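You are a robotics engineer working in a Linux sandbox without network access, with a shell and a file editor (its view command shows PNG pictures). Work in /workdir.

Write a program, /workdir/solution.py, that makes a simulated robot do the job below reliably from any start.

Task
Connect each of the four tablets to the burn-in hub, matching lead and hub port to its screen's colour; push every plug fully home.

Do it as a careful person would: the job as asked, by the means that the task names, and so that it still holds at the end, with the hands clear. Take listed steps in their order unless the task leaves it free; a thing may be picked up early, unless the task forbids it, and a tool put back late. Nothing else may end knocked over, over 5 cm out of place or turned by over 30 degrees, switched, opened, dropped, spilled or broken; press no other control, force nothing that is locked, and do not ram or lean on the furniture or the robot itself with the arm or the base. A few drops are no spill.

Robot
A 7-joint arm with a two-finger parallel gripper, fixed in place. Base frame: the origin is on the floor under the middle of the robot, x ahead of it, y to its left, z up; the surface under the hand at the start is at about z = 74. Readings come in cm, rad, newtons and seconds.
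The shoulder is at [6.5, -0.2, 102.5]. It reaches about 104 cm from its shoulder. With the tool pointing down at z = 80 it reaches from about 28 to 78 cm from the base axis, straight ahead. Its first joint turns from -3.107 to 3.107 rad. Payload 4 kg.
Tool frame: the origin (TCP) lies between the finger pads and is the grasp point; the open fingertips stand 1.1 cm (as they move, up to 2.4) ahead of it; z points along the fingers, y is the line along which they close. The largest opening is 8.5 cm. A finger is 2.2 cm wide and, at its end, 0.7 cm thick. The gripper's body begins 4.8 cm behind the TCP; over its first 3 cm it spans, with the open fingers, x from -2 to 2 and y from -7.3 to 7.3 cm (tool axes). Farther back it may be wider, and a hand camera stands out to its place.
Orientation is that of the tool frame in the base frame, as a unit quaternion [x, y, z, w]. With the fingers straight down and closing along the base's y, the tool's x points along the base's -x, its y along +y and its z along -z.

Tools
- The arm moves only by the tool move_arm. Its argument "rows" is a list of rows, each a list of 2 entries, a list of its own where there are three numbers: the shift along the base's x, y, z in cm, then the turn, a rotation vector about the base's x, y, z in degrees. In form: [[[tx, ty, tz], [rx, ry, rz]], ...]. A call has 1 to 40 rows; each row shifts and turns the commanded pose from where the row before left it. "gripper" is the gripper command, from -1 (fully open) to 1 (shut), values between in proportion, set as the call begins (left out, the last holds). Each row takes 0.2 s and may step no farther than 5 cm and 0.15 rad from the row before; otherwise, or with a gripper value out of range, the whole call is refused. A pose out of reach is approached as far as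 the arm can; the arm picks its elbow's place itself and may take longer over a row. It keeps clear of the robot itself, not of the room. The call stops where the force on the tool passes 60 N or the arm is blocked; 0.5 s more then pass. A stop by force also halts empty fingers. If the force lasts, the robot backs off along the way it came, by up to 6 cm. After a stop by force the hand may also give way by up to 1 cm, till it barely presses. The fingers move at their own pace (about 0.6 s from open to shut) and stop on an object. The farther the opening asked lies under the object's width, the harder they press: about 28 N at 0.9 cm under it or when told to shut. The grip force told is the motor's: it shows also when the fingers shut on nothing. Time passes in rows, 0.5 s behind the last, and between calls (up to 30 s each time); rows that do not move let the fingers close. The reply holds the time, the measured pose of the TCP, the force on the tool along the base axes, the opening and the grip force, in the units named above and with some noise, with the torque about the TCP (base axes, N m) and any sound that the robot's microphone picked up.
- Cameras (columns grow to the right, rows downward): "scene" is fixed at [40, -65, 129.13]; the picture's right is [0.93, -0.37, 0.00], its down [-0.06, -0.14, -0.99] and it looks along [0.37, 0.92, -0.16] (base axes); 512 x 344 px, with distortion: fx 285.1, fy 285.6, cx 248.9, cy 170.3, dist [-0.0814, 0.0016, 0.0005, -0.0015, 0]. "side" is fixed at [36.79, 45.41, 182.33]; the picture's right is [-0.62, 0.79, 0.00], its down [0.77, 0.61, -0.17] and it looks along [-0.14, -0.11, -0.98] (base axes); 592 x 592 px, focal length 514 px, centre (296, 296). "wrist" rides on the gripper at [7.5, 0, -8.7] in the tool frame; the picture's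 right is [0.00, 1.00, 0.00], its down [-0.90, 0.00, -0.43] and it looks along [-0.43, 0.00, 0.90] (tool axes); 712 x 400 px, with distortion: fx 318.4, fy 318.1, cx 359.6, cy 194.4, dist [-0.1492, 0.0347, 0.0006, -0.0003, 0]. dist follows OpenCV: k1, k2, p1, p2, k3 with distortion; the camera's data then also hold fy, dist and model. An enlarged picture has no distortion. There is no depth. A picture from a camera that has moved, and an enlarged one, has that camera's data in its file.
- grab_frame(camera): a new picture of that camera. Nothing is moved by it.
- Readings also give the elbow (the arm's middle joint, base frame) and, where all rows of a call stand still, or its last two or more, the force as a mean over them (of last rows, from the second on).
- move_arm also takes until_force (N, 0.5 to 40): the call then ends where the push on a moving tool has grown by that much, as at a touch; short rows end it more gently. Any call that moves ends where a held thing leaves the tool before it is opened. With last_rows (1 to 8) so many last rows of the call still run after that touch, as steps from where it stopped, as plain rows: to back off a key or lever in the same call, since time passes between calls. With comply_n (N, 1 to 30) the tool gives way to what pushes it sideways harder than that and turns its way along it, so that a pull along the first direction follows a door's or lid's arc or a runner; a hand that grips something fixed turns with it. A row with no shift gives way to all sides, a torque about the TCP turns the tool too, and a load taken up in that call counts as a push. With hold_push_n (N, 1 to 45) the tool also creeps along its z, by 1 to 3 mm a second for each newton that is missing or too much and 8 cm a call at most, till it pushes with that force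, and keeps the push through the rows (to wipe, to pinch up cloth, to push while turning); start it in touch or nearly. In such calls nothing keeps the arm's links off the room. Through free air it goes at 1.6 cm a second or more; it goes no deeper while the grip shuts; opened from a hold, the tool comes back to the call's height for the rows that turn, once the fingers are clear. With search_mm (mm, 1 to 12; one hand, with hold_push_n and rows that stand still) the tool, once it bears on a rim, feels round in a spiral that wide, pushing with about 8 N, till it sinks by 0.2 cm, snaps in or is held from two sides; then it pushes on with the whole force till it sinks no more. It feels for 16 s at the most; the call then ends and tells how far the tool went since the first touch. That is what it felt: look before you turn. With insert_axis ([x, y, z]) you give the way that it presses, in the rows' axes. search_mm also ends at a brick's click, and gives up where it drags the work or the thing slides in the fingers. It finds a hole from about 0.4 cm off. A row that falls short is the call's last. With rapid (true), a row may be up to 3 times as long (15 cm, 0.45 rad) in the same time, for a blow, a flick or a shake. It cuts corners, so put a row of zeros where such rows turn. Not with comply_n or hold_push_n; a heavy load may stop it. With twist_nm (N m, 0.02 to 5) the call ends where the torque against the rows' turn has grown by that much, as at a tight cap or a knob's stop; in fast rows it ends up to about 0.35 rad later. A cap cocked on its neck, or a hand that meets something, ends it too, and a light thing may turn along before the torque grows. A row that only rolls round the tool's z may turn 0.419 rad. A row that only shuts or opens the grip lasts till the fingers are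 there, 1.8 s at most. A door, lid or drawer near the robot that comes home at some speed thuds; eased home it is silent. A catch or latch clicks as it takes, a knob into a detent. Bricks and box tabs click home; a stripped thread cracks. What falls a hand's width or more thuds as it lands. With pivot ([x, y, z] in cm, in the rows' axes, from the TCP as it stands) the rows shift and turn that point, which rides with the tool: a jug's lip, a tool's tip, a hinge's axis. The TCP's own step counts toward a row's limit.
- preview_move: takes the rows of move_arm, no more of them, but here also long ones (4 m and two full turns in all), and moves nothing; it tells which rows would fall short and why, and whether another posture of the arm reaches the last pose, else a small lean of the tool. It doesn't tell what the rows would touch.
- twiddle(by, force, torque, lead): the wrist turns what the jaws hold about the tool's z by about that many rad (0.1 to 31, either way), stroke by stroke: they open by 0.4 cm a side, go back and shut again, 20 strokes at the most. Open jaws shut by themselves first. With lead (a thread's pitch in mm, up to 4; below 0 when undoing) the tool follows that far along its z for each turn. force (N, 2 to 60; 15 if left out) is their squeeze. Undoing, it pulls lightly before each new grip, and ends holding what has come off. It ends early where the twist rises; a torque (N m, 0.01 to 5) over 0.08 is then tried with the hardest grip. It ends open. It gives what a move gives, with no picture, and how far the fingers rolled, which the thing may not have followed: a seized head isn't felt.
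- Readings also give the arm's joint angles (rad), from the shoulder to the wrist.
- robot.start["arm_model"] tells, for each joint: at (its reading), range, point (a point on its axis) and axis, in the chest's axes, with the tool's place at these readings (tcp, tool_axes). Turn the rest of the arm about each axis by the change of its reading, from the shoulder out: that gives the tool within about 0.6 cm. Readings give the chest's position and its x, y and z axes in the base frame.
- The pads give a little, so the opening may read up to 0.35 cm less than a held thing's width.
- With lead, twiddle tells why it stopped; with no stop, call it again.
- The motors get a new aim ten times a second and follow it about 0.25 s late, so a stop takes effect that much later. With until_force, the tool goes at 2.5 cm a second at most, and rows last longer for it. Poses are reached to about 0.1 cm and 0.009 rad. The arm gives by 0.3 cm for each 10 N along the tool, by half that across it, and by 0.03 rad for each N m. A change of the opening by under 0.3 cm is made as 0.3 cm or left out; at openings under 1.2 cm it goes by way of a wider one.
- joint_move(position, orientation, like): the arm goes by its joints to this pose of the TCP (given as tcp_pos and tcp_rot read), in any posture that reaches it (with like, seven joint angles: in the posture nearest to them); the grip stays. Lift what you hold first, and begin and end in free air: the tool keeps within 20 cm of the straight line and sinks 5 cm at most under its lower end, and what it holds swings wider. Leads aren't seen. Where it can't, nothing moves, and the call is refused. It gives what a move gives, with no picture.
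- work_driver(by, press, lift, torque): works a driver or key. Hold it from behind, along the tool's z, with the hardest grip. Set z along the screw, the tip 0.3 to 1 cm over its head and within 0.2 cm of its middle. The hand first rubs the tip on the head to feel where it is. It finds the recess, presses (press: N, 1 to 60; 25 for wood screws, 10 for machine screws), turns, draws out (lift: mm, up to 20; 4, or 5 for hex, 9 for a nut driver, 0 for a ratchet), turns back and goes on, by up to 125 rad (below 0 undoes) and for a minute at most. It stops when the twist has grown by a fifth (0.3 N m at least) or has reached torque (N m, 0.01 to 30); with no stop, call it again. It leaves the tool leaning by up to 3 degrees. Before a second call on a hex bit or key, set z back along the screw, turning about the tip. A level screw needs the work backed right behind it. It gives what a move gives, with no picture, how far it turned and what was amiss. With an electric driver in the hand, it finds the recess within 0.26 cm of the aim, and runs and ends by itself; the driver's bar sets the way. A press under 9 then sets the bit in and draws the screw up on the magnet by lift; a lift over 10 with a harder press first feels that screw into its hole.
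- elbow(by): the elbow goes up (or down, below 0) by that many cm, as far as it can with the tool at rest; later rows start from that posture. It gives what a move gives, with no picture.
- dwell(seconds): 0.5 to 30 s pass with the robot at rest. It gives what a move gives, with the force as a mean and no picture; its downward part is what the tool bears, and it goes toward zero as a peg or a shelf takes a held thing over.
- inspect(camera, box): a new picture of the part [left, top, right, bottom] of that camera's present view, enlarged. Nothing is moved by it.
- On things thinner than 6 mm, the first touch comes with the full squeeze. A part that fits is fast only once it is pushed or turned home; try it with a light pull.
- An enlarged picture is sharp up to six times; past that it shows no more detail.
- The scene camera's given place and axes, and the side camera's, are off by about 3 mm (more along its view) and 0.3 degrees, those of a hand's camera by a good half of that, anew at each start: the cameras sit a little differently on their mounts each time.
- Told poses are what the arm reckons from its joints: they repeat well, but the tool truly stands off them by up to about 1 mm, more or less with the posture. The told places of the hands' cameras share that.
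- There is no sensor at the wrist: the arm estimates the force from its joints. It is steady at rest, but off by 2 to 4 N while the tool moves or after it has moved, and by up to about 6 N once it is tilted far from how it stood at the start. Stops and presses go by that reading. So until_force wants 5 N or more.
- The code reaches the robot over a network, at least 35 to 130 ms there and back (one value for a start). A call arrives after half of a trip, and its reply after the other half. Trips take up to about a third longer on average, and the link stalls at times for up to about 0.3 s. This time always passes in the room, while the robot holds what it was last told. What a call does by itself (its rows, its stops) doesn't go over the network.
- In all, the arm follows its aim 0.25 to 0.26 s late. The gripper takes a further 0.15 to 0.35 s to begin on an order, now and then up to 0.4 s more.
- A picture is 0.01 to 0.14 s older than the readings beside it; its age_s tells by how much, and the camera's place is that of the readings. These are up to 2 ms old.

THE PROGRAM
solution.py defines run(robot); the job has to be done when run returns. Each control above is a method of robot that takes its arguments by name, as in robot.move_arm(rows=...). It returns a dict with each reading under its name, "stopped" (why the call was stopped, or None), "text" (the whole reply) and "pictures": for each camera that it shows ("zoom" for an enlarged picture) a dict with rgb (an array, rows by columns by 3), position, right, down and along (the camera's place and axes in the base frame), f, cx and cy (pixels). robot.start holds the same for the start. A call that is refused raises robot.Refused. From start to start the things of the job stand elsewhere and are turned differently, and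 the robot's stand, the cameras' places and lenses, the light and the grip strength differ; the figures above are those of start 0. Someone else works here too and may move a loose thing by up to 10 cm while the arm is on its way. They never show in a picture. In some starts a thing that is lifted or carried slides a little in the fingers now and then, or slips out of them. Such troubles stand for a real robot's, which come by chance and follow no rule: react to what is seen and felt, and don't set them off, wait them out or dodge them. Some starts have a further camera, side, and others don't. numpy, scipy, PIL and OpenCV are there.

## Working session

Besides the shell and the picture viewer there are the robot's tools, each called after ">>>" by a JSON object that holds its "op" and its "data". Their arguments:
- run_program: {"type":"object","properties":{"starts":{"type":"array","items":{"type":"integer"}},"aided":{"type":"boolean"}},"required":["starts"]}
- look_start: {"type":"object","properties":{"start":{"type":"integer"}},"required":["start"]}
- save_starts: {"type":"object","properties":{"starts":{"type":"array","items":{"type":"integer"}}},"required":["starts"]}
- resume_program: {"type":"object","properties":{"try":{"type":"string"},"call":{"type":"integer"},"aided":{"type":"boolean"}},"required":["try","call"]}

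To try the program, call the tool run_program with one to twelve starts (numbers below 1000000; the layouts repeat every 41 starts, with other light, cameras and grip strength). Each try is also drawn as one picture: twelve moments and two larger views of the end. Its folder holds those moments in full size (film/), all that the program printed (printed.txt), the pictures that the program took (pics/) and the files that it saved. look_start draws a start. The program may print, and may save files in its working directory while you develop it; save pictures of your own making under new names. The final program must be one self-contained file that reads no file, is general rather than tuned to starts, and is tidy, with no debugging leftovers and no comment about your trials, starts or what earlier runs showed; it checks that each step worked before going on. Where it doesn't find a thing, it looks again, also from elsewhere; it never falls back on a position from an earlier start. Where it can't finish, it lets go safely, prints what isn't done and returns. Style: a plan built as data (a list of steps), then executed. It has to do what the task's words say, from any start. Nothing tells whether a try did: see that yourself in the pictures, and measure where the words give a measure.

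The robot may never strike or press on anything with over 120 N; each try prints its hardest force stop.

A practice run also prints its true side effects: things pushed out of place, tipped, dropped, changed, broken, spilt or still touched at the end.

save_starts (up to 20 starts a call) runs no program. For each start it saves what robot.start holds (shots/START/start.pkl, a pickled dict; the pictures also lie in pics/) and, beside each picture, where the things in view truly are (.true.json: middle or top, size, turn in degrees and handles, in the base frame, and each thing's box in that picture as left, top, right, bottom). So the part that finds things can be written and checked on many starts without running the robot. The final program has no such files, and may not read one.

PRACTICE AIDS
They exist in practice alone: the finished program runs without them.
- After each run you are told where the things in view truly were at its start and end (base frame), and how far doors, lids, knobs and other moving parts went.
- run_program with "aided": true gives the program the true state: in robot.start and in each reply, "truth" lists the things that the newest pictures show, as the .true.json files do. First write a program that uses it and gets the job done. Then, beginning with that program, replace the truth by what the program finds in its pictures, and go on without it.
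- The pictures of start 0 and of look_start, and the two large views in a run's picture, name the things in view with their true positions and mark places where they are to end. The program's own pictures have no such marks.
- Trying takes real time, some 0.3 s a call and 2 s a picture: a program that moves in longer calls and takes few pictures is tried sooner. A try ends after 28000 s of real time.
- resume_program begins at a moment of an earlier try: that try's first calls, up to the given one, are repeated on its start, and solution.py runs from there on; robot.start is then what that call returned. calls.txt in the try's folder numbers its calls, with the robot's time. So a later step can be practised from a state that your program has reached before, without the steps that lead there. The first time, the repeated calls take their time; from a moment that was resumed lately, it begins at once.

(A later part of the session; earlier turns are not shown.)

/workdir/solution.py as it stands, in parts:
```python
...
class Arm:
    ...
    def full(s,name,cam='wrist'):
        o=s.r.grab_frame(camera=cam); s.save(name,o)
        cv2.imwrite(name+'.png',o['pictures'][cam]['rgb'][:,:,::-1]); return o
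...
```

View /workdir/tmp/a.png

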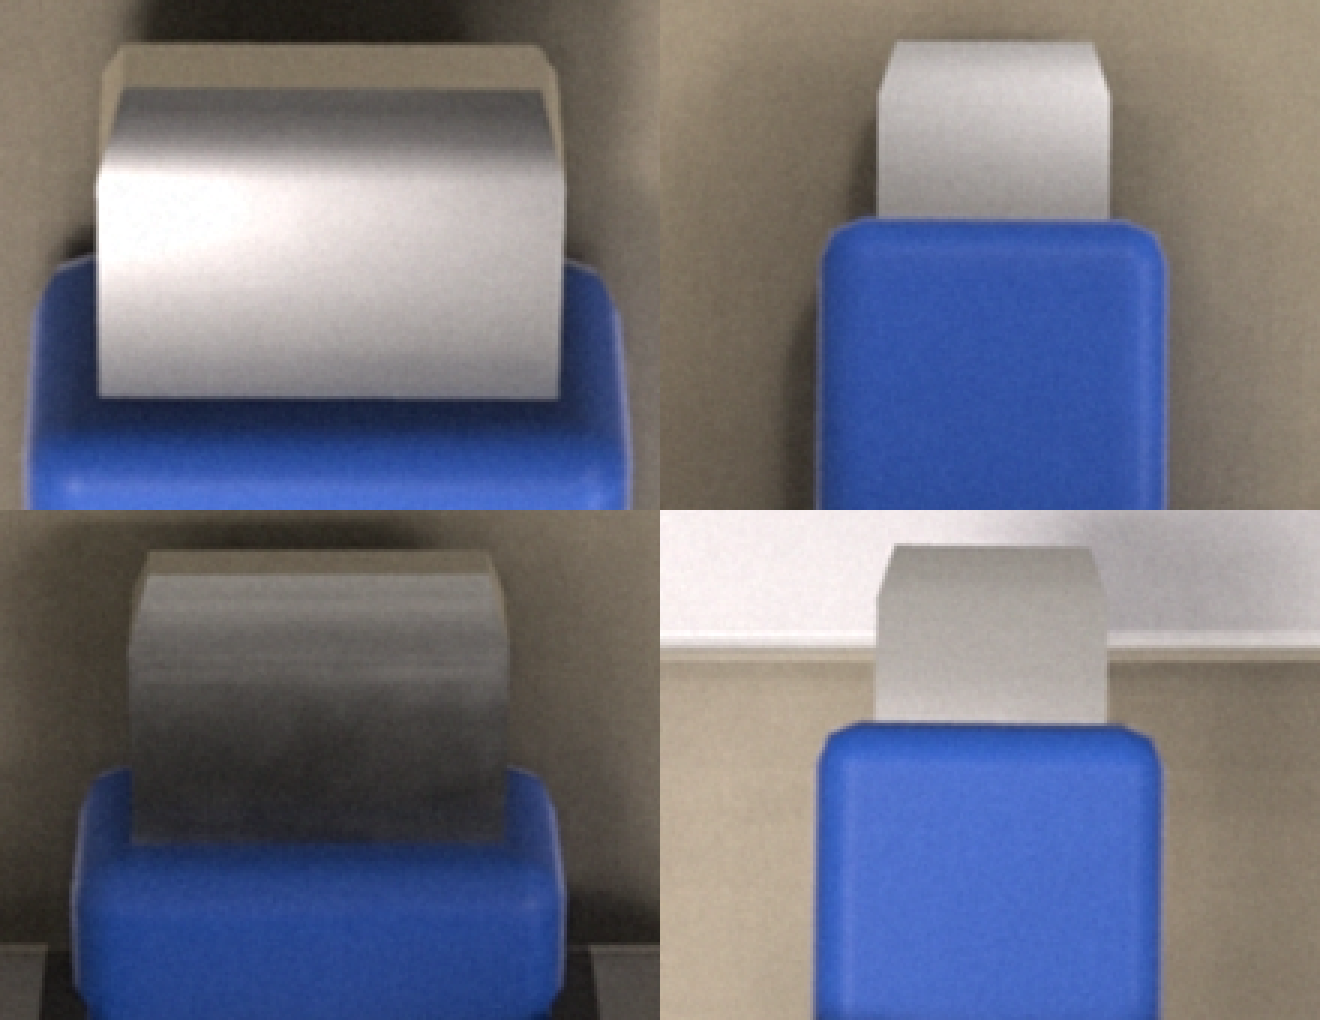

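```bash
cd /workdir; mkdir -p src; cat > src/1_base.py <<'E'
"""Connect four tablets to the burn-in hub, each with the lead of its screen's colour.

Everything is found with the wrist camera. The hand works with that camera ahead of the
fingers, so that it sees the nose of the plug it holds. Lengths are in cm, angles in rad.
"""
from dataclasses import dataclass

import cv2
import numpy as np
from scipy import ndimage
from scipy.optimize import least_squares
from scipy.spatial.transform import Rotation

UP = np.array([0.0, 0.0, 1.0])
COLOURS = ("red", "green", "blue", "yellow")

# The robot.
SHOULDER = np.array([6.5, -0.2, 102.5])
UPPER_ARM, FOREARM, WRIST_TO_TCP = 42.1, 31.4, 30.9
FINGERTIP = 2.38            # ahead of the TCP, with the fingers nearly shut
PAD_HALF = 1.1              # half a finger's width
FINGER_THICK = 0.7
FULL_GAP = 8.5

# The rack: heights above the table, and the hub's four ports side by side.
TABLE_ABOUT = 74.0
PORT_HEIGHT, SCREEN_HEIGHT, HUB_HEIGHT = 3.1, 3.6, 5.6
PORT_PITCH = 3.6
HUB_HALF = 8.5
TABLET_HALF_LENGTH = 11.8
RIM = 0.06                  # the light frame round a port's opening


class Trouble(Exception):
    """A step did not work; the text says why."""


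# ---------------------------------------------------------------- geometry

def wrap(angle):
    return (angle + np.pi) % (2 * np.pi) - np.pi


def unit(v):
    return v / np.linalg.norm(v, axis=-1, keepdims=True)


def level(heading):
    """The level unit vector with that heading."""
    return np.array([np.cos(heading), np.sin(heading), 0.0])


def heading_of(v):
    return float(np.arctan2(v[1], v[0]))


def bearing(point):
    return heading_of(point - SHOULDER)


def attitude(heading, pitch=0.0, roll=0.0):
    """Tool axes with the camera toward the heading; pitch tips the fingers that way."""
    return Rotation.from_euler("ZXY", [heading, roll, -pitch]).as_matrix() * [1, -1, -1]


def angles_of(axes):
    heading, roll, pitch = Rotation.from_matrix(axes * [1, -1, -1]).as_euler("ZXY")
    return np.array([heading, -pitch, roll])


def wrist_of(tcp, axes):
    return tcp - WRIST_TO_TCP * axes[:, 2]


def stretch(tcp, axes):
    """How far the wrist is from the shoulder in that pose."""
    return float(np.linalg.norm(wrist_of(tcp, axes) - SHOULDER))


# ---------------------------------------------------------------- pictures

class View:
    """A picture and its camera; mount is how that camera sits off its told place."""

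    def __init__(self, picture, mount=np.zeros(6)):
        self.picture = picture
        self.rgb = picture.get("rgb")
        told = np.array([picture["right"], picture["down"], picture["along"]], float)
        self.position = np.asarray(picture["position"], float) + mount[:3] @ told
        self.axes = Rotation.from_rotvec(mount[3:]).as_matrix() @ told
        self.focal = np.array([picture["f"], picture.get("fy", picture["f"])])
        self.centre = np.array([picture["cx"], picture["cy"]]) - 0.5
        self.dist = picture.get("dist")

    def project(self, points):
        """Pixels of these points; far outside the picture where the camera can't see them."""
        local = (np.asarray(points, float) - self.position) @ self.axes.T
        depth = np.maximum(local[..., 2], 1e-3)
        x, y = local[..., 0] / depth, local[..., 1] / depth
        r2 = x * x + y * y
        if self.dist is not None:
            k1, k2, p1, p2, k3 = self.dist
            scale = 1 + r2 * (k1 + r2 * (k2 + r2 * k3))
            x, y = (x * scale + 2 * p1 * x * y + p2 * (r2 + 2 * x * x),
                    y * scale + p1 * (r2 + 2 * y * y) + 2 * p2 * x * y)
        pixels = np.stack([x, y], -1) * self.focal + self.centre
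        return np.where((r2 < 3.2)[..., None], pixels, -1e4)

    def inside(self, pixels, margin=1.0):
        height, width = self.rgb.shape[:2]
        return ((pixels >= margin) & (pixels <= np.array([width, height]) - 1 - margin)).all(-1)

    def sample(self, pixels, image=None):
        """The picture's values at a grid of pixels."""
        pixels = pixels.astype(np.float32)
        return cv2.remap(self.rgb if image is None else image, pixels[..., 0], pixels[..., 1],
                         cv2.INTER_LINEAR, borderMode=cv2.BORDER_REPLICATE)

    def clear_of_hand(self, points):
        """Which points are in the picture and ahead of the fingertips in it."""
        local = (points - self.position) @ self.axes.T
        return self.inside(self.project(points)) & (local[..., 1] < 0.095 * local[..., 2])


def plane_grid(origin, across, along, half_across, half_along, step):
    """Points on a plane, row by row: columns run with across, rows with along."""
    a = np.arange(-round(half_across / step), round(half_across / step) + 1) * step
    b = np.arange(-round(half_along / step), round(half_along / step) + 1) * step
    return origin + a[None, :, None] * across + b[:, None, None] * along


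HUES = {"red": 0.0, "yellow": 62.0, "green": 155.0, "blue": 232.0}


def chroma(rgb, backdrop):
    """Colour as a complex number, zero at the backdrop's colour however bright that is."""
    logs = np.log(rgb.astype(np.float32) + 6) - np.log(backdrop + 6).astype(np.float32)
    red, green, blue = np.moveaxis(logs, -1, 0)
    return red - (green + blue) / 2 + 0.866j * (green - blue)


def colour_masks(rgb, backdrop, least):
    """For each colour, where the picture has it with at least that strength."""
    tint = chroma(rgb, backdrop)
    strong = (np.abs(tint) > least) & (rgb.max(-1) > 35)
    return {colour: strong & (np.abs(wrap(np.angle(tint) - np.radians(hue))) < 0.5)
            for colour, hue in HUES.items()}


def backdrop_of(rgb):
    """The colour of the light, dull surface that fills most of the picture."""
    pixels = rgb.reshape(-1, 3)[::7].astype(np.float32)
    top = pixels.max(1)
    dull = top - pixels.min(1) < 0.5 * top
    if dull.sum() < 50:
        return np.full(3, 170.0)
    return np.median(pixels[dull & (top >= np.percentile(top[dull], 40))], axis=0)


# ---------------------------------------------------------------- the arm

class Hand:
    """The arm, its gripper and its camera."""

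    def __init__(self, robot):
        self.robot = robot
        self.mount = np.zeros(6)
        self.note(robot.start)
        camera = robot.start["pictures"]["wrist"]
        self.lens = {key: camera[key] for key in ("f", "fy", "cx", "cy", "dist") if key in camera}
        self.frame_size = np.array(camera["rgb"].shape[1::-1])
        self.camera_place = (np.asarray(camera["position"]) - self.tcp) @ self.axes
        self.camera_axes = np.array([camera[key] for key in ("right", "down", "along")]) @ self.axes

    def note(self, reply):
        self.tcp = np.array(reply["tcp_pos"], float)
        self.axes = Rotation.from_quat(reply["tcp_rot"]).as_matrix()
        self.force = np.array(reply["wrist_force"], float)
        self.gap = float(reply["finger_gap"])
        self.joints = np.array(reply["joint angles"], float)
        return reply

    def rows(self, rows, gap=None, **options):
        """Run rows of (shift, turn); gap is the opening asked of the fingers."""
        if gap is not None:
            options["gripper"] = float(np.clip(1 - 2 * gap / FULL_GAP, -1, 1))
        rows = [[[float(x) for x in shift], [float(x) for x in np.degrees(turn)]]
                for shift, turn in rows]
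        for first in range(0, len(rows), 40):
            reply = self.note(self.robot.move_arm(rows=rows[first:first + 40], **options))
            if reply["stopped"]:
                break
        return reply

    def wait(self, count=2, gap=None):
        return self.rows([(np.zeros(3), np.zeros(3))] * count, gap)

    def shift(self, by, step=3.0, rest=0, gap=None, **options):
        count = max(1, int(np.ceil(np.linalg.norm(by) / step)))
        return self.rows([(by / count, np.zeros(3))] * count + [(np.zeros(3), np.zeros(3))] * rest,
                         gap, **options)

    def path(self, poses, step):
        """Rows through these poses, turning the way that keeps the last joint in its range."""
        tcp, angles = self.tcp, angles_of(self.axes)
        facing = bearing(wrist_of(tcp, self.axes)) + self.joints[6]
        angles[0] = facing + wrap(angles[0] - facing)
        rows, axes = [], self.axes
        for goal, goal_axes in poses:
            goal_angles = angles_of(goal_axes)
            facing = bearing(wrist_of(goal, goal_axes))
            goal_angles[0] = facing + wrap(goal_angles[0] - facing)
            turn = goal_angles - angles
            count = int(np.ceil(max(np.linalg.norm(goal - tcp) / step,
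                                    np.linalg.norm(turn) / 0.125, 1e-6)))
            for i in range(1, count + 1):
                following = attitude(*(angles + turn * i / count))
                rows.append(((goal - tcp) / count, Rotation.from_matrix(following @ axes.T).as_rotvec()))
                axes = following
            tcp, angles = goal, goal_angles
        return rows

    def move(self, *poses, step=4.0, rest=1, gap=None, **options):
        """Go through these (tcp, axes) poses and check that the last one was reached."""
        rows = self.path(poses, step) + [(np.zeros(3), np.zeros(3))] * rest
        reply = self.rows(rows, gap, **options)
        goal, axes = poses[-1]
        turn = Rotation.from_matrix(axes @ self.axes.T).magnitude()
        if reply["stopped"] or np.linalg.norm(goal - self.tcp) > 0.8 or turn > 0.06:
            raise Trouble(f"the arm fell short of its aim ({reply['stopped'] or 'out of reach'})")
        return reply

    def reset_posture(self, tcp, axes):
        """Go to a pose high over the table with the elbow up and the wrist unwound."""
        wrist = wrist_of(tcp, axes) - SHOULDER
        span, facing = np.linalg.norm(wrist), heading_of(wrist)
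        elbow = np.arccos((span ** 2 - UPPER_ARM ** 2 - FOREARM ** 2) / (2 * UPPER_ARM * FOREARM))
        lean = np.arccos(wrist[2] / span) - np.arcsin(FOREARM * np.sin(elbow) / span)
        heading, pitch, _ = angles_of(axes)
        like = [facing, lean, 0, elbow, 0, np.pi - lean - elbow - pitch, wrap(heading - facing)]
        try:
            self.note(self.robot.joint_move(
                position=tcp.tolist(), orientation=Rotation.from_matrix(axes).as_quat().tolist(),
                like=[float(angle) for angle in like]))
        except self.robot.Refused:
            self.move((tcp, axes))
            self.note(self.robot.elbow(by=20))
        self.move((tcp, axes))

    def eye_pose(self, eye, axes):
        """The pose with these tool axes that has the camera at the eye."""
        return eye - axes @ self.camera_place, axes

    def camera(self):
        """The wrist camera as it stands now, without a picture."""
        right, down, along = self.camera_axes @ self.axes.T
        return View(dict(self.lens, position=self.tcp + self.axes @ self.camera_place,
                         right=right, down=down, along=along), self.mount)

    def look(self):
        return View(self.robot.grab_frame(camera="wrist")["pictures"]["wrist"], self.mount)

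    def look_at(self, point, zoom):
        """An enlarged picture round that point."""
        half = self.frame_size / (2 * zoom)
        middle = np.clip(self.camera().project(point), half, self.frame_size - half)
        box = [int(x) for x in np.concatenate([middle - half, middle + half])]
        return View(self.robot.inspect(camera="wrist", box=box)["pictures"]["zoom"], self.mount)

E
cat > tmp/x2.py <<'E'
def run(robot):
    hand=Hand(robot)
    az=bearing(hand.tcp)
    eye=SHOULDER+40*level(az); eye[2]=122
    t=time.time()
    hand.reset_posture(*hand.eye_pose(eye,attitude(az,0.6)))
    print(hand.joints,time.time()-t)
    hand.look()
    az=0.6; eye=SHOULDER+40*level(az); eye[2]=122
    hand.move(hand.eye_pose(eye,attitude(az,0.6)),gap=8.5)
    print(hand.joints)
    hand.look()
E
(cat src/1_base.py; echo "import time"; cat tmp/x2.py) > solution.py
```

```text
(no output)
```

>>> {"op": "run_program", "data": {"starts": [3,4,6,8,13,16,21,29,32,35,38,40], "aided": true}}

```text
start 3: the program ran to its end; ended at 9 s after 5 calls; force stops 0; side effects: none; picture: runs/008_start3/film.png
truly, at the start (base frame, cm): red lead middle [15.8, 44.9, 74.2]; wide red plug middle [30.4, 41.6, 74.4], turned -78.0 degrees; small red plug middle [27.1, 56.8, 74.4], turned -78.0 degrees; green lead middle [-0.3, 56.5, 74.2]; wide green plug middle [15.2, 53.8, 74.4], turned -70.0 degrees; small green plug middle [9.9, 68.5, 74.4], turned -70.0 degrees; blue lead middle [37.4, 27.0, 74.4]; wide blue plug middle [49.4, 37.3, 74.4], turned -77.0 degrees; small blue plug middle [52.2, 21.9, 74.4], turned -79.0 degrees; yellow lead middle [36.6, 27.5, 74.2]; wide yellow plug middle [43.5, 42.4, 74.4], turned -57.0 degrees; small yellow plug middle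 [51.5, 29.0, 74.4], turned -57.0 degrees
truly, at the end (base frame, cm): red lead middle [15.8, 44.9, 74.2]; wide red plug middle [30.4, 41.6, 74.4], turned -78.0 degrees; small red plug middle [27.1, 56.8, 74.4], turned -78.0 degrees; green lead middle [-0.3, 56.5, 74.2]; wide green plug middle [15.2, 53.8, 74.4], turned -70.0 degrees; small green plug middle [9.9, 68.5, 74.4], turned -70.0 degrees; blue lead middle [37.4, 27.0, 74.4]; wide blue plug middle [49.4, 37.3, 74.4], turned -77.0 degrees; small blue plug middle [52.2, 21.9, 74.4], turned -79.0 degrees; yellow lead middle [36.6, 27.5, 74.2]; wide yellow plug middle [43.5, 42.4, 74.4], turned -57.0 degrees; small yellow plug middle [51.5, 29.0, 74.4], turned -57.0 degrees
[ 1.517 -0.23  -0.024  2.039 -0.04   0.731  0.061] 3.170299530029297
[ 1.051 -0.241  0.363  2.03   0.18   0.75  -0.171]

start 4: the program ran to its end; ended at 10 s after 5 calls; force stops 0; side effects: none; picture: runs/008_start4/film.png
truly, at the start (base frame, cm): red lead middle [32.4, 35.7, 74.3]; wide red plug middle [48.7, 36.7, 74.4], turned -60.0 degrees; small red plug middle [39.2, 49.2, 74.4], turned -56.0 degrees; green lead middle [24.2, 46.6, 74.2]; wide green plug middle [38.0, 54.3, 74.4], turned -36.0 degrees; small green plug middle [24.6, 62.3, 74.4], turned -30.0 degrees; blue lead middle [61.7, 6.9, 74.2]; wide blue plug middle [61.3, 22.6, 74.4], turned -28.0 degrees; small blue plug middle [75.0, 15.3, 74.4], turned -28.0 degrees; yellow lead middle [34.9, 34.9, 74.3]; wide yellow plug middle [45.4, 48.8, 74.4], turned -62.0 degrees; small yellow plug middle [48.7, 32.8, 74.4], turned -59.0 degrees; burn-in hub middle [56.2, 53.4, 77.1], turned -45.0 degrees; blue screen tablet middle [72.7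, 45.1, 77.1], turned -45.0 degrees; yellow screen tablet middle [84.0, 33.8, 77.1], turned -45.0 degrees
truly, at the end (base frame, cm): red lead middle [32.4, 35.7, 74.3]; wide red plug middle [48.7, 36.7, 74.4], turned -60.0 degrees; small red plug middle [39.2, 49.2, 74.4], turned -56.0 degrees; green lead middle [24.2, 46.6, 74.2]; wide green plug middle [38.0, 54.3, 74.4], turned -36.0 degrees; small green plug middle [24.6, 62.3, 74.4], turned -30.0 degrees; blue lead middle [61.7, 6.9, 74.2]; wide blue plug middle [61.3, 22.6, 74.4], turned -28.0 degrees; small blue plug middle [75.0, 15.3, 74.4], turned -28.0 degrees; yellow lead middle [34.9, 34.9, 74.3]; wide yellow plug middle [45.4, 48.8, 74.4], turned -62.0 degrees; small yellow plug middle [48.7, 32.8, 74.4], turned -59.0 degrees
[ 0.497 -0.216 -0.003  2.03  -0.023  0.726  0.033] 4.35363245010376
[ 0.531 -0.218 -0.04   2.025 -0.031  0.735  0.047]

start 6: the program ran to its end; ended at 10 s after 5 calls; force stops 0; side effects: none; picture: runs/008_start6/film.png
truly, at the start (base frame, cm): red lead middle [12.6, 46.4, 74.2]; wide red plug middle [28.3, 44.4, 74.4], turned -66.0 degrees; small red plug middle [22.1, 58.7, 74.4], turned -66.0 degrees; green lead middle [5.6, 48.8, 74.3]; wide green plug middle [21.5, 48.9, 74.4], turned -63.0 degrees; small green plug middle [13.5, 62.3, 74.4], turned -60.0 degrees; blue lead middle [35.4, 14.1, 74.2]; wide blue plug middle [40.1, 29.1, 74.4], turned -52.0 degrees; small blue plug middle [50.8, 17.6, 74.4], turned -49.0 degrees; yellow lead middle [28.4, 28.0, 74.3]; wide yellow plug middle [37.8, 42.3, 74.4], turned -61.0 degrees; small yellow plug middle [43.3, 25.5, 74.4], turned -59.0 degrees; burn-in hub middle [42.1, 53.4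, 77.1], turned -45.0 degrees; blue screen tablet middle [58.5, 45.1, 77.1], turned -45.0 degrees; green screen tablet middle [33.8, 69.9, 77.1], turned -45.0 degrees
truly, at the end (base frame, cm): red lead middle [12.6, 46.4, 74.2]; wide red plug middle [28.3, 44.4, 74.4], turned -66.0 degrees; small red plug middle [22.1, 58.7, 74.4], turned -66.0 degrees; green lead middle [5.6, 48.8, 74.3]; wide green plug middle [21.5, 48.9, 74.4], turned -63.0 degrees; small green plug middle [13.5, 62.3, 74.4], turned -60.0 degrees; blue lead middle [35.4, 14.1, 74.2]; wide blue plug middle [40.1, 29.1, 74.4], turned -52.0 degrees; small blue plug middle [50.8, 17.6, 74.4], turned -49.0 degrees; yellow lead middle [28.4, 28.0, 74.3]; wide yellow plug middle [37.8, 42.3, 74.4], turned -61.0 degrees; small yellow plug middle [43.3, 25.5, 74.4], turned -59.0 degrees
[ 0.892 -0.216 -0.016  2.025 -0.047  0.738  0.068] 3.9982991218566895
[ 0.756 -0.223  0.138  2.035  0.058  0.724 -0.042]

start 8: the program ran to its end; ended at 11 s after 5 calls; force stops 0; side effects: none; picture: runs/008_start8/film.png
truly, at the start (base frame, cm): red lead middle [32.9, 16.8, 74.3]; wide red plug middle [49.1, 15.3, 74.4], turned -55.0 degrees; small red plug middle [40.2, 28.1, 74.4], turned -55.0 degrees; green lead middle [27.9, 39.5, 74.1]; wide green plug middle [43.4, 37.0, 74.4], turned -69.0 degrees; small green plug middle [37.9, 51.6, 74.4], turned -69.0 degrees; blue lead middle [27.5, -11.6, 74.1]; wide blue plug middle [36.9, 1.0, 74.4], turned -67.0 degrees; small blue plug middle [43.1, -13.3, 74.4], turned -67.0 degrees; yellow lead middle [29.8, 20.0, 74.2]; wide yellow plug middle [45.5, 21.0, 74.4], turned -116.0 degrees; small yellow plug middle [38.6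, 7.0, 74.4], turned -116.0 degrees; blue screen tablet middle [68.3, -4.5, 77.1], turned -90.0 degrees; yellow screen tablet middle [68.3, -20.5, 77.1], turned -90.0 degrees; burn-in hub middle [62.5, 13.0, 77.1], turned -90.0 degrees
truly, at the end (base frame, cm): red lead middle [32.9, 16.8, 74.3]; wide red plug middle [49.1, 15.3, 74.4], turned -55.0 degrees; small red plug middle [40.2, 28.1, 74.4], turned -55.0 degrees; green lead middle [27.9, 39.5, 74.1]; wide green plug middle [43.4, 37.0, 74.4], turned -69.0 degrees; small green plug middle [37.9, 51.6, 74.4], turned -69.0 degrees; blue lead middle [27.5, -11.6, 74.1]; wide blue plug middle [36.9, 1.0, 74.4], turned -67.0 degrees; small blue plug middle [43.1, -13.3, 74.4], turned -67.0 degrees; yellow lead middle [29.8, 20.0, 74.2]; wide yellow plug middle [45.5, 21.0, 74.4], turned -116.0 degrees; small yellow plug middle [38.6, 7.0, 74.4], turned -116.0 degrees; burn-in hub middle [62.5, 13.0, 77.1], turned -90.0 degrees
[-0.157 -0.208  0.023  2.023  0.01   0.728 -0.005] 4.183161735534668
[ 0.23  -0.222 -0.262  2.023 -0.168  0.737  0.18 ]

start 13: the program ran to its end; ended at 10 s after 5 calls; force stops 0; side effects: none; picture: runs/008_start13/film.png
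truly, at the start (base frame, cm): red lead middle [39.2, 30.3, 74.2]; wide red plug middle [48.0, 17.3, 74.4], turned -115.0 degrees; small red plug middle [55.0, 31.3, 74.4], turned -116.0 degrees; green lead middle [30.1, 35.9, 73.7]; wide green plug middle [40.8, 24.4, 74.5], turned -111.0 degrees; small green plug middle [45.3, 38.7, 74.4], turned -109.0 degrees; blue lead middle [39.4, -20.4, 74.2]; wide blue plug middle [53.4, -13.3, 74.4], turned -93.0 degrees; small blue plug middle [52.6, -28.9, 74.4], turned -93.0 degrees; yellow lead middle [40.1, 9.7, 74.2]; wide yellow plug middle [56.2, 14.7, 74.4], turned -111.0 degrees; small yellow plug middle [50.7, 0.0, 74.4], turned -111.0 degrees; green screen tablet middle [73.3, 30.5, 77.1], turned -90.0 degrees; burn-in hub middle [67.5, 13.0, 77.1], turned -90.0 degrees; red screen tablet middle [73.3, 46.5, 77.1], turned -90.0 degrees
truly, at the end (base frame, cm): red lead middle [39.2, 30.3, 74.2]; wide red plug middle [48.0, 17.3, 74.4], turned -115.0 degrees; small red plug middle [55.0, 31.3, 74.4], turned -116.0 degrees; green lead middle [30.1, 35.9, 73.7]; wide green plug middle [40.8, 24.4, 74.5], turned -111.0 degrees; small green plug middle [45.3, 38.7, 74.4], turned -109.0 degrees; blue lead middle [39.4, -20.4, 74.2]; wide blue plug middle [53.4, -13.3, 74.4], turned -93.0 degrees; small blue plug middle [52.6, -28.9, 74.4], turned -93.0 degrees; yellow lead middle [40.1, 9.7, 74.2]; wide yellow plug middle [56.2, 14.7, 74.4], turned -111.0 degrees; small yellow plug middle [50.7, 0.0, 74.4], turned -111.0 degrees
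[ 0.62  -0.215 -0.009  2.023 -0.042  0.738  0.056] 4.288281202316284
[ 0.585 -0.216  0.01   2.026 -0.019  0.73   0.04 ]

start 16: the program ran to its end; ended at 10 s after 5 calls; force stops 0; side effects: none; picture: runs/008_start16/film.png
truly, at the start (base frame, cm): red lead middle [16.7, 41.4, 74.2]; wide red plug middle [31.7, 46.1, 74.4], turned -43.0 degrees; small red plug middle [20.3, 56.7, 74.4], turned -43.0 degrees; green lead middle [-5.4, 58.9, 74.2]; wide green plug middle [9.4, 53.3, 74.4], turned -81.0 degrees; small green plug middle [6.9, 68.7, 74.4], turned -81.0 degrees; blue lead middle [35.0, 22.5, 74.2]; wide blue plug middle [41.6, 36.8, 74.4], turned -55.0 degrees; small blue plug middle [50.7, 24.1, 74.4], turned -55.0 degrees; yellow lead middle [17.1, 30.9, 74.2]; wide yellow plug middle [20.9, 46.2, 74.4], turned -44.0 degrees; small yellow plug middle [32.1, 35.4, 74.4], turned -44.0 degrees; burn-in hub middle [42.1, 53.4, 77.1], turned -45.0 degrees; green screen tablet middle [33.8, 69.9, 77.1], turned -45.0 degrees; blue screen tablet middle [58.5, 45.1, 77.1], turned -45.0 degrees
truly, at the end (base frame, cm): red lead middle [16.7, 41.4, 74.2]; wide red plug middle [31.7, 46.1, 74.4], turned -43.0 degrees; small red plug middle [20.3, 56.7, 74.4], turned -43.0 degrees; green lead middle [-5.4, 58.9, 74.2]; wide green plug middle [9.4, 53.3, 74.4], turned -81.0 degrees; small green plug middle [6.9, 68.7, 74.4], turned -81.0 degrees; blue lead middle [35.0, 22.5, 74.2]; wide blue plug middle [41.6, 36.8, 74.4], turned -55.0 degrees; small blue plug middle [50.7, 24.1, 74.4], turned -55.0 degrees; yellow lead middle [17.1, 30.9, 74.2]; wide yellow plug middle [20.9, 46.2, 74.4], turned -44.0 degrees; small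 yellow plug middle [32.1, 35.4, 74.4], turned -44.0 degrees
[ 1.143 -0.222 -0.005  2.028 -0.03   0.738  0.049] 3.689730644226074
[ 0.826 -0.227  0.188  2.035  0.091  0.726 -0.08 ]

start 21: the program ran to its end; ended at 11 s after 7 calls; force stops 0; side effects: none; picture: runs/008_start21/film.png
truly, at the start (base frame, cm): red lead middle [34.7, 8.5, 74.3]; wide red plug middle [50.4, 8.1, 74.4], turned -61.0 degrees; small red plug middle [43.0, 21.8, 74.4], turned -61.0 degrees; green lead middle [35.4, 20.2, 74.2]; wide green plug middle [50.8, 14.1, 74.4], turned -76.0 degrees; small green plug middle [47.0, 29.2, 74.4], turned -76.0 degrees; blue lead middle [37.0, -25.5, 74.2]; wide blue plug middle [52.0, -20.7, 74.4], turned -102.0 degrees; small blue plug middle [48.7, -36.0, 74.4], turned -102.0 degrees; yellow lead middle [36.0, -3.2, 74.2]; wide yellow plug middle [41.8, 11.4, 74.4], turned -51.0 degrees; small yellow plug middle [51.6, -0.8, 74.4], turned -51.0 degrees; blue screen tablet middle [68.3, -14.5, 77.1], turned -90.0 degrees; yellow screen tablet middle [68.3, -30.5, 77.1], turned -90.0 degrees; burn-in hub middle [62.5, 3.0, 77.1], turned -90.0 degrees
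truly, at the end (base frame, cm): red lead middle [34.7, 8.5, 74.3]; wide red plug middle [50.4, 8.1, 74.4], turned -61.0 degrees; small red plug middle [43.0, 21.8, 74.4], turned -61.0 degrees; green lead middle [35.4, 20.2, 74.2]; wide green plug middle [50.8, 14.1, 74.4], turned -76.0 degrees; small green plug middle [47.0, 29.2, 74.4], turned -76.0 degrees; blue lead middle [37.0, -25.5, 74.2]; wide blue plug middle [52.0, -20.7, 74.4], turned -102.0 degrees; small blue plug middle [48.7, -36.0, 74.4], turned -102.0 degrees; yellow lead middle [36.0, -3.2, 74.2]; wide yellow plug middle [41.8, 11.4, 74.4], turned -51.0 degrees; small yellow plug middle [51.6, -0.8, 74.4], turned -51.0 degrees; green screen tablet middle [68.3, 20.5, 77.1], turned -90.0 degrees
[ 0.264 -0.267  0.51   2.037  0.298  0.756 -0.302] 4.1352858543396
[ 0.738 -0.22   0.117  2.028  0.058  0.733 -0.044]

start 29: the program ran to its end; ended at 11 s after 5 calls; force stops 0; side effects: none; picture: runs/008_start29/film.png
truly, at the start (base frame, cm): red lead middle [29.0, 6.6, 74.2]; wide red plug middle [42.5, -1.5, 74.4], turned -91.0 degrees; small red plug middle [42.8, 14.1, 74.4], turned -91.0 degrees; green lead middle [32.0, 34.4, 74.2]; wide green plug middle [41.5, 21.8, 74.4], turned -114.0 degrees; small green plug middle [47.7, 36.1, 74.4], turned -113.0 degrees; blue lead middle [25.7, -14.2, 73.9]; wide blue plug middle [39.5, -6.6, 74.4], turned -91.0 degrees; small blue plug middle [39.2, -22.2, 74.4], turned -91.0 degrees; yellow lead middle [33.7, 15.4, 74.3]; wide yellow plug middle [49.5, 16.3, 74.4], turned -117.0 degrees; small yellow plug middle [42.4, 2.3, 74.4], turned -117.0 degrees; burn-in hub middle [62.5, 8.0, 77.1], turned -90.0 degrees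; blue screen tablet middle [68.3, -9.5, 77.1], turned -90.0 degrees
truly, at the end (base frame, cm): red lead middle [29.0, 6.6, 74.2]; wide red plug middle [42.5, -1.5, 74.4], turned -91.0 degrees; small red plug middle [42.8, 14.1, 74.4], turned -91.0 degrees; green lead middle [32.0, 34.4, 74.2]; wide green plug middle [41.5, 21.8, 74.4], turned -114.0 degrees; small green plug middle [47.7, 36.1, 74.4], turned -113.0 degrees; blue lead middle [25.7, -14.2, 73.9]; wide blue plug middle [39.5, -6.6, 74.4], turned -91.0 degrees; small blue plug middle [39.2, -22.2, 74.4], turned -91.0 degrees; yellow lead middle [33.7, 15.4, 74.3]; wide yellow plug middle [49.5, 16.3, 74.4], turned -117.0 degrees; small yellow plug middle [42.4, 2.3, 74.4], turned -117.0 degrees; burn-in hub middle [62.5, 8.0, 77.1], turned -90.0 degrees
[-0.014 -0.209  0.005  2.016 -0.003  0.74   0.007] 4.670946836471558
[ 0.29  -0.216 -0.206  2.021 -0.159  0.74   0.185]

start 32: the program ran to its end; ended at 8 s after 7 calls; force stops 0; side effects: none; picture: runs/008_start32/film.png
truly, at the start (base frame, cm): red lead middle [28.0, 33.7, 74.3]; wide red plug middle [40.9, 42.7, 74.4], turned -26.0 degrees; small red plug middle [26.8, 49.4, 74.4], turned -26.0 degrees; green lead middle [10.3, 48.3, 74.0]; wide green plug middle [23.6, 56.8, 74.4], turned -27.0 degrees; small green plug middle [9.7, 64.0, 74.4], turned -27.0 degrees; blue lead middle [42.0, 21.1, 74.4]; wide blue plug middle [54.1, 31.4, 74.4], turned -77.0 degrees; small blue plug middle [56.7, 16.1, 74.4], turned -79.0 degrees; yellow lead middle [35.5, 29.4, 74.2]; wide yellow plug middle [35.9, 45.3, 74.4], turned -31.0 degrees; small yellow plug middle [49.1, 36.9, 74.4], turned -31.0 degrees
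truly, at the end (base frame, cm): red lead middle [28.0, 33.7, 74.3]; wide red plug middle [40.9, 42.7, 74.4], turned -26.0 degrees; small red plug middle [26.8, 49.4, 74.4], turned -26.0 degrees; green lead middle [10.3, 48.3, 74.0]; wide green plug middle [23.6, 56.8, 74.4], turned -27.0 degrees; small green plug middle [9.7, 64.0, 74.4], turned -27.0 degrees; blue lead middle [42.0, 21.1, 74.4]; wide blue plug middle [54.1, 31.4, 74.4], turned -77.0 degrees; small blue plug middle [56.7, 16.1, 74.4], turned -79.0 degrees; yellow lead middle [35.5, 29.4, 74.2]; wide yellow plug middle [35.9, 45.3, 74.4], turned -31.0 degrees; small yellow plug middle [49.1, 36.9, 74.4], turned -31.0 degrees
[ 1.237 -0.23  -0.401  2.009 -0.286  0.789  0.347] 2.7763352394104004
[ 6.200e-01 -2.180e-01  3.800e-02  2.028e+00 -2.000e-03  7.310e-01
  1.900e-02]

start 35: the program ran to its end; ended at 10 s after 5 calls; force stops 0; side effects: none; picture: runs/008_start35/film.png
truly, at the start (base frame, cm): red lead middle [12.2, 48.0, 74.3]; wide red plug middle [28.2, 46.3, 74.5], turned -68.0 degrees; small red plug middle [21.4, 60.2, 74.4], turned -66.0 degrees; green lead middle [1.3, 56.7, 74.3]; wide green plug middle [11.9, 67.4, 74.4], turned -10.0 degrees; small green plug middle [-3.0, 72.6, 74.4], turned -13.0 degrees; blue lead middle [40.6, 17.8, 74.2]; wide blue plug middle [45.0, 33.0, 74.4], turned -46.0 degrees; small blue plug middle [55.8, 21.8, 74.4], turned -46.0 degrees; yellow lead middle [28.7, 39.3, 74.2]; wide yellow plug middle [31.8, 54.6, 74.4], turned -45.0 degrees; small yellow plug middle [43.6, 44.6, 74.4], turned -41.0 degrees; burn-in hub middle [42.0, 60.5, 77.1], turned -45.0 degrees
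truly, at the end (base frame, cm): red lead middle [12.2, 48.0, 74.3]; wide red plug middle [28.2, 46.3, 74.5], turned -68.0 degrees; small red plug middle [21.4, 60.2, 74.4], turned -66.0 degrees; green lead middle [1.3, 56.7, 74.3]; wide green plug middle [11.9, 67.4, 74.4], turned -10.0 degrees; small green plug middle [-3.0, 72.6, 74.4], turned -13.0 degrees; blue lead middle [40.6, 17.8, 74.2]; wide blue plug middle [45.0, 33.0, 74.4], turned -46.0 degrees; small blue plug middle [55.8, 21.8, 74.4], turned -46.0 degrees; yellow lead middle [28.7, 39.3, 74.2]; wide yellow plug middle [31.8, 54.6, 74.4], turned -45.0 degrees; small yellow plug middle [43.6, 44.6, 74.4], turned -41.0 degrees
[ 9.320e-01 -2.200e-01  2.000e-03  2.025e+00 -2.600e-02  7.420e-01
  4.200e-02] 4.06002402305603
[ 0.744 -0.223  0.136  2.032  0.042  0.731 -0.023]

start 38: the program ran to its end; ended at 11 s after 5 calls; force stops 0; side effects: none; picture: runs/008_start38/film.png
truly, at the start (base frame, cm): red lead middle [35.0, 17.6, 74.2]; wide red plug middle [45.8, 6.2, 74.4], turned -107.0 degrees; small red plug middle [50.3, 21.1, 74.4], turned -107.0 degrees; green lead middle [36.8, 34.2, 74.2]; wide green plug middle [51.6, 28.9, 74.4], turned -80.0 degrees; small green plug middle [48.8, 44.3, 74.4], turned -80.0 degrees; blue lead middle [37.3, -6.6, 74.2]; wide blue plug middle [52.2, -1.6, 74.4], turned -101.0 degrees; small blue plug middle [49.1, -16.9, 74.4], turned -101.0 degrees; yellow lead middle [40.9, 3.8, 74.3]; wide yellow plug middle [56.5, 6.3, 74.4], turned -111.0 degrees; small yellow plug middle [51.0, -8.3, 74.4], turned -111.0 degrees; burn-in hub middle [67.5, 13.0, 77.1], turned -90.0 degrees; blue screen tablet middle [73.3, -4.5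, 77.1], turned -90.0 degrees
truly, at the end (base frame, cm): red lead middle [35.0, 17.6, 74.2]; wide red plug middle [45.8, 6.2, 74.4], turned -107.0 degrees; small red plug middle [50.3, 21.1, 74.4], turned -107.0 degrees; green lead middle [36.8, 34.2, 74.2]; wide green plug middle [51.6, 28.9, 74.4], turned -80.0 degrees; small green plug middle [48.8, 44.3, 74.4], turned -80.0 degrees; blue lead middle [37.3, -6.6, 74.2]; wide blue plug middle [52.2, -1.6, 74.4], turned -101.0 degrees; small blue plug middle [49.1, -16.9, 74.4], turned -101.0 degrees; yellow lead middle [40.9, 3.8, 74.3]; wide yellow plug middle [56.5, 6.3, 74.4], turned -111.0 degrees; small yellow plug middle [51.0, -8.3, 74.4], turned -111.0 degrees
[ 0.082 -0.213 -0.03   2.025 -0.014  0.724  0.019] 4.905459880828857
[ 0.349 -0.213 -0.176  2.021 -0.113  0.737  0.129]

start 40: the program ran to its end; ended at 11 s after 5 calls; force stops 0; side effects: none; picture: runs/008_start40/film.png
truly, at the start (base frame, cm): red lead middle [35.6, 15.0, 74.2]; wide red plug middle [49.6, 7.9, 74.4], turned -87.0 degrees; small red plug middle [48.8, 23.4, 74.4], turned -87.0 degrees; green lead middle [34.5, 41.3, 74.2]; wide green plug middle [45.2, 29.8, 74.4], turned -107.0 degrees; small green plug middle [49.9, 44.6, 74.4], turned -107.0 degrees; blue lead middle [30.0, -22.3, 74.2]; wide blue plug middle [45.3, -22.2, 74.4], turned -121.0 degrees; small blue plug middle [38.4, -36.1, 74.4], turned -121.0 degrees; yellow lead middle [36.9, -8.8, 74.3]; wide yellow plug middle [50.8, -0.3, 74.4], turned -87.0 degrees; small yellow plug middle [50.3, -15.6, 74.4], turned -88.0 degrees; burn-in hub middle [62.5, 3.0, 77.1], turned -90.0 degrees; green screen tablet middle [68.3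, 20.5, 77.1], turned -90.0 degrees; red screen tablet middle [68.3, 36.5, 77.1], turned -90.0 degrees
truly, at the end (base frame, cm): red lead middle [35.6, 15.0, 74.2]; wide red plug middle [49.6, 7.9, 74.4], turned -87.0 degrees; small red plug middle [48.8, 23.4, 74.4], turned -87.0 degrees; green lead middle [34.5, 41.3, 74.2]; wide green plug middle [45.2, 29.8, 74.4], turned -107.0 degrees; small green plug middle [49.9, 44.6, 74.4], turned -107.0 degrees; blue lead middle [30.0, -22.3, 74.2]; wide blue plug middle [45.3, -22.2, 74.4], turned -121.0 degrees; small blue plug middle [38.4, -36.1, 74.4], turned -121.0 degrees; yellow lead middle [36.9, -8.8, 74.3]; wide yellow plug middle [50.8, -0.3, 74.4], turned -87.0 degrees; small yellow plug middle [50.3, -15.6, 74.4], turned -88.0 degrees; green screen tablet middle [68.3, 20.5, 77.1], turned -90.0 degrees
[ 0.297 -0.211 -0.024  2.021 -0.026  0.731  0.037] 4.375186204910278
[ 0.417 -0.215 -0.115  2.021 -0.094  0.738  0.108]
```

```bash
cd /workdir; ls runs/008_start21/pics; cat runs/008_start21/calls.txt; python3 - <<'E'
import cv2,glob,numpy as np
ims=[]
for s in [3, 4, 6, 8, 13, 16, 21, 29, 32, 35, 38, 40]:
    f=sorted(glob.glob(f'runs/008_start{s}/pics/*_wrist.png'))[-1]
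    ims.append(cv2.resize(cv2.imread(f),(534,300),interpolation=cv2.INTER_AREA))
cv2.imwrite('tmp/a.png',np.vstack([np.hstack(ims[i:i+3]) for i in range(0,12,3)]))
E
```

```text
000_scene.json
000_scene.png
000_side.json
000_side.png
000_wrist.json
000_wrist.png
006_wrist.json
006_wrist.png
008_wrist.json
008_wrist.png
1 5.5 s move_arm
2 6.5 s elbow
3 7.5 s move_arm
4 7.7 s grab_frame
5 10.5 s move_arm
6 10.6 s grab_frame
```

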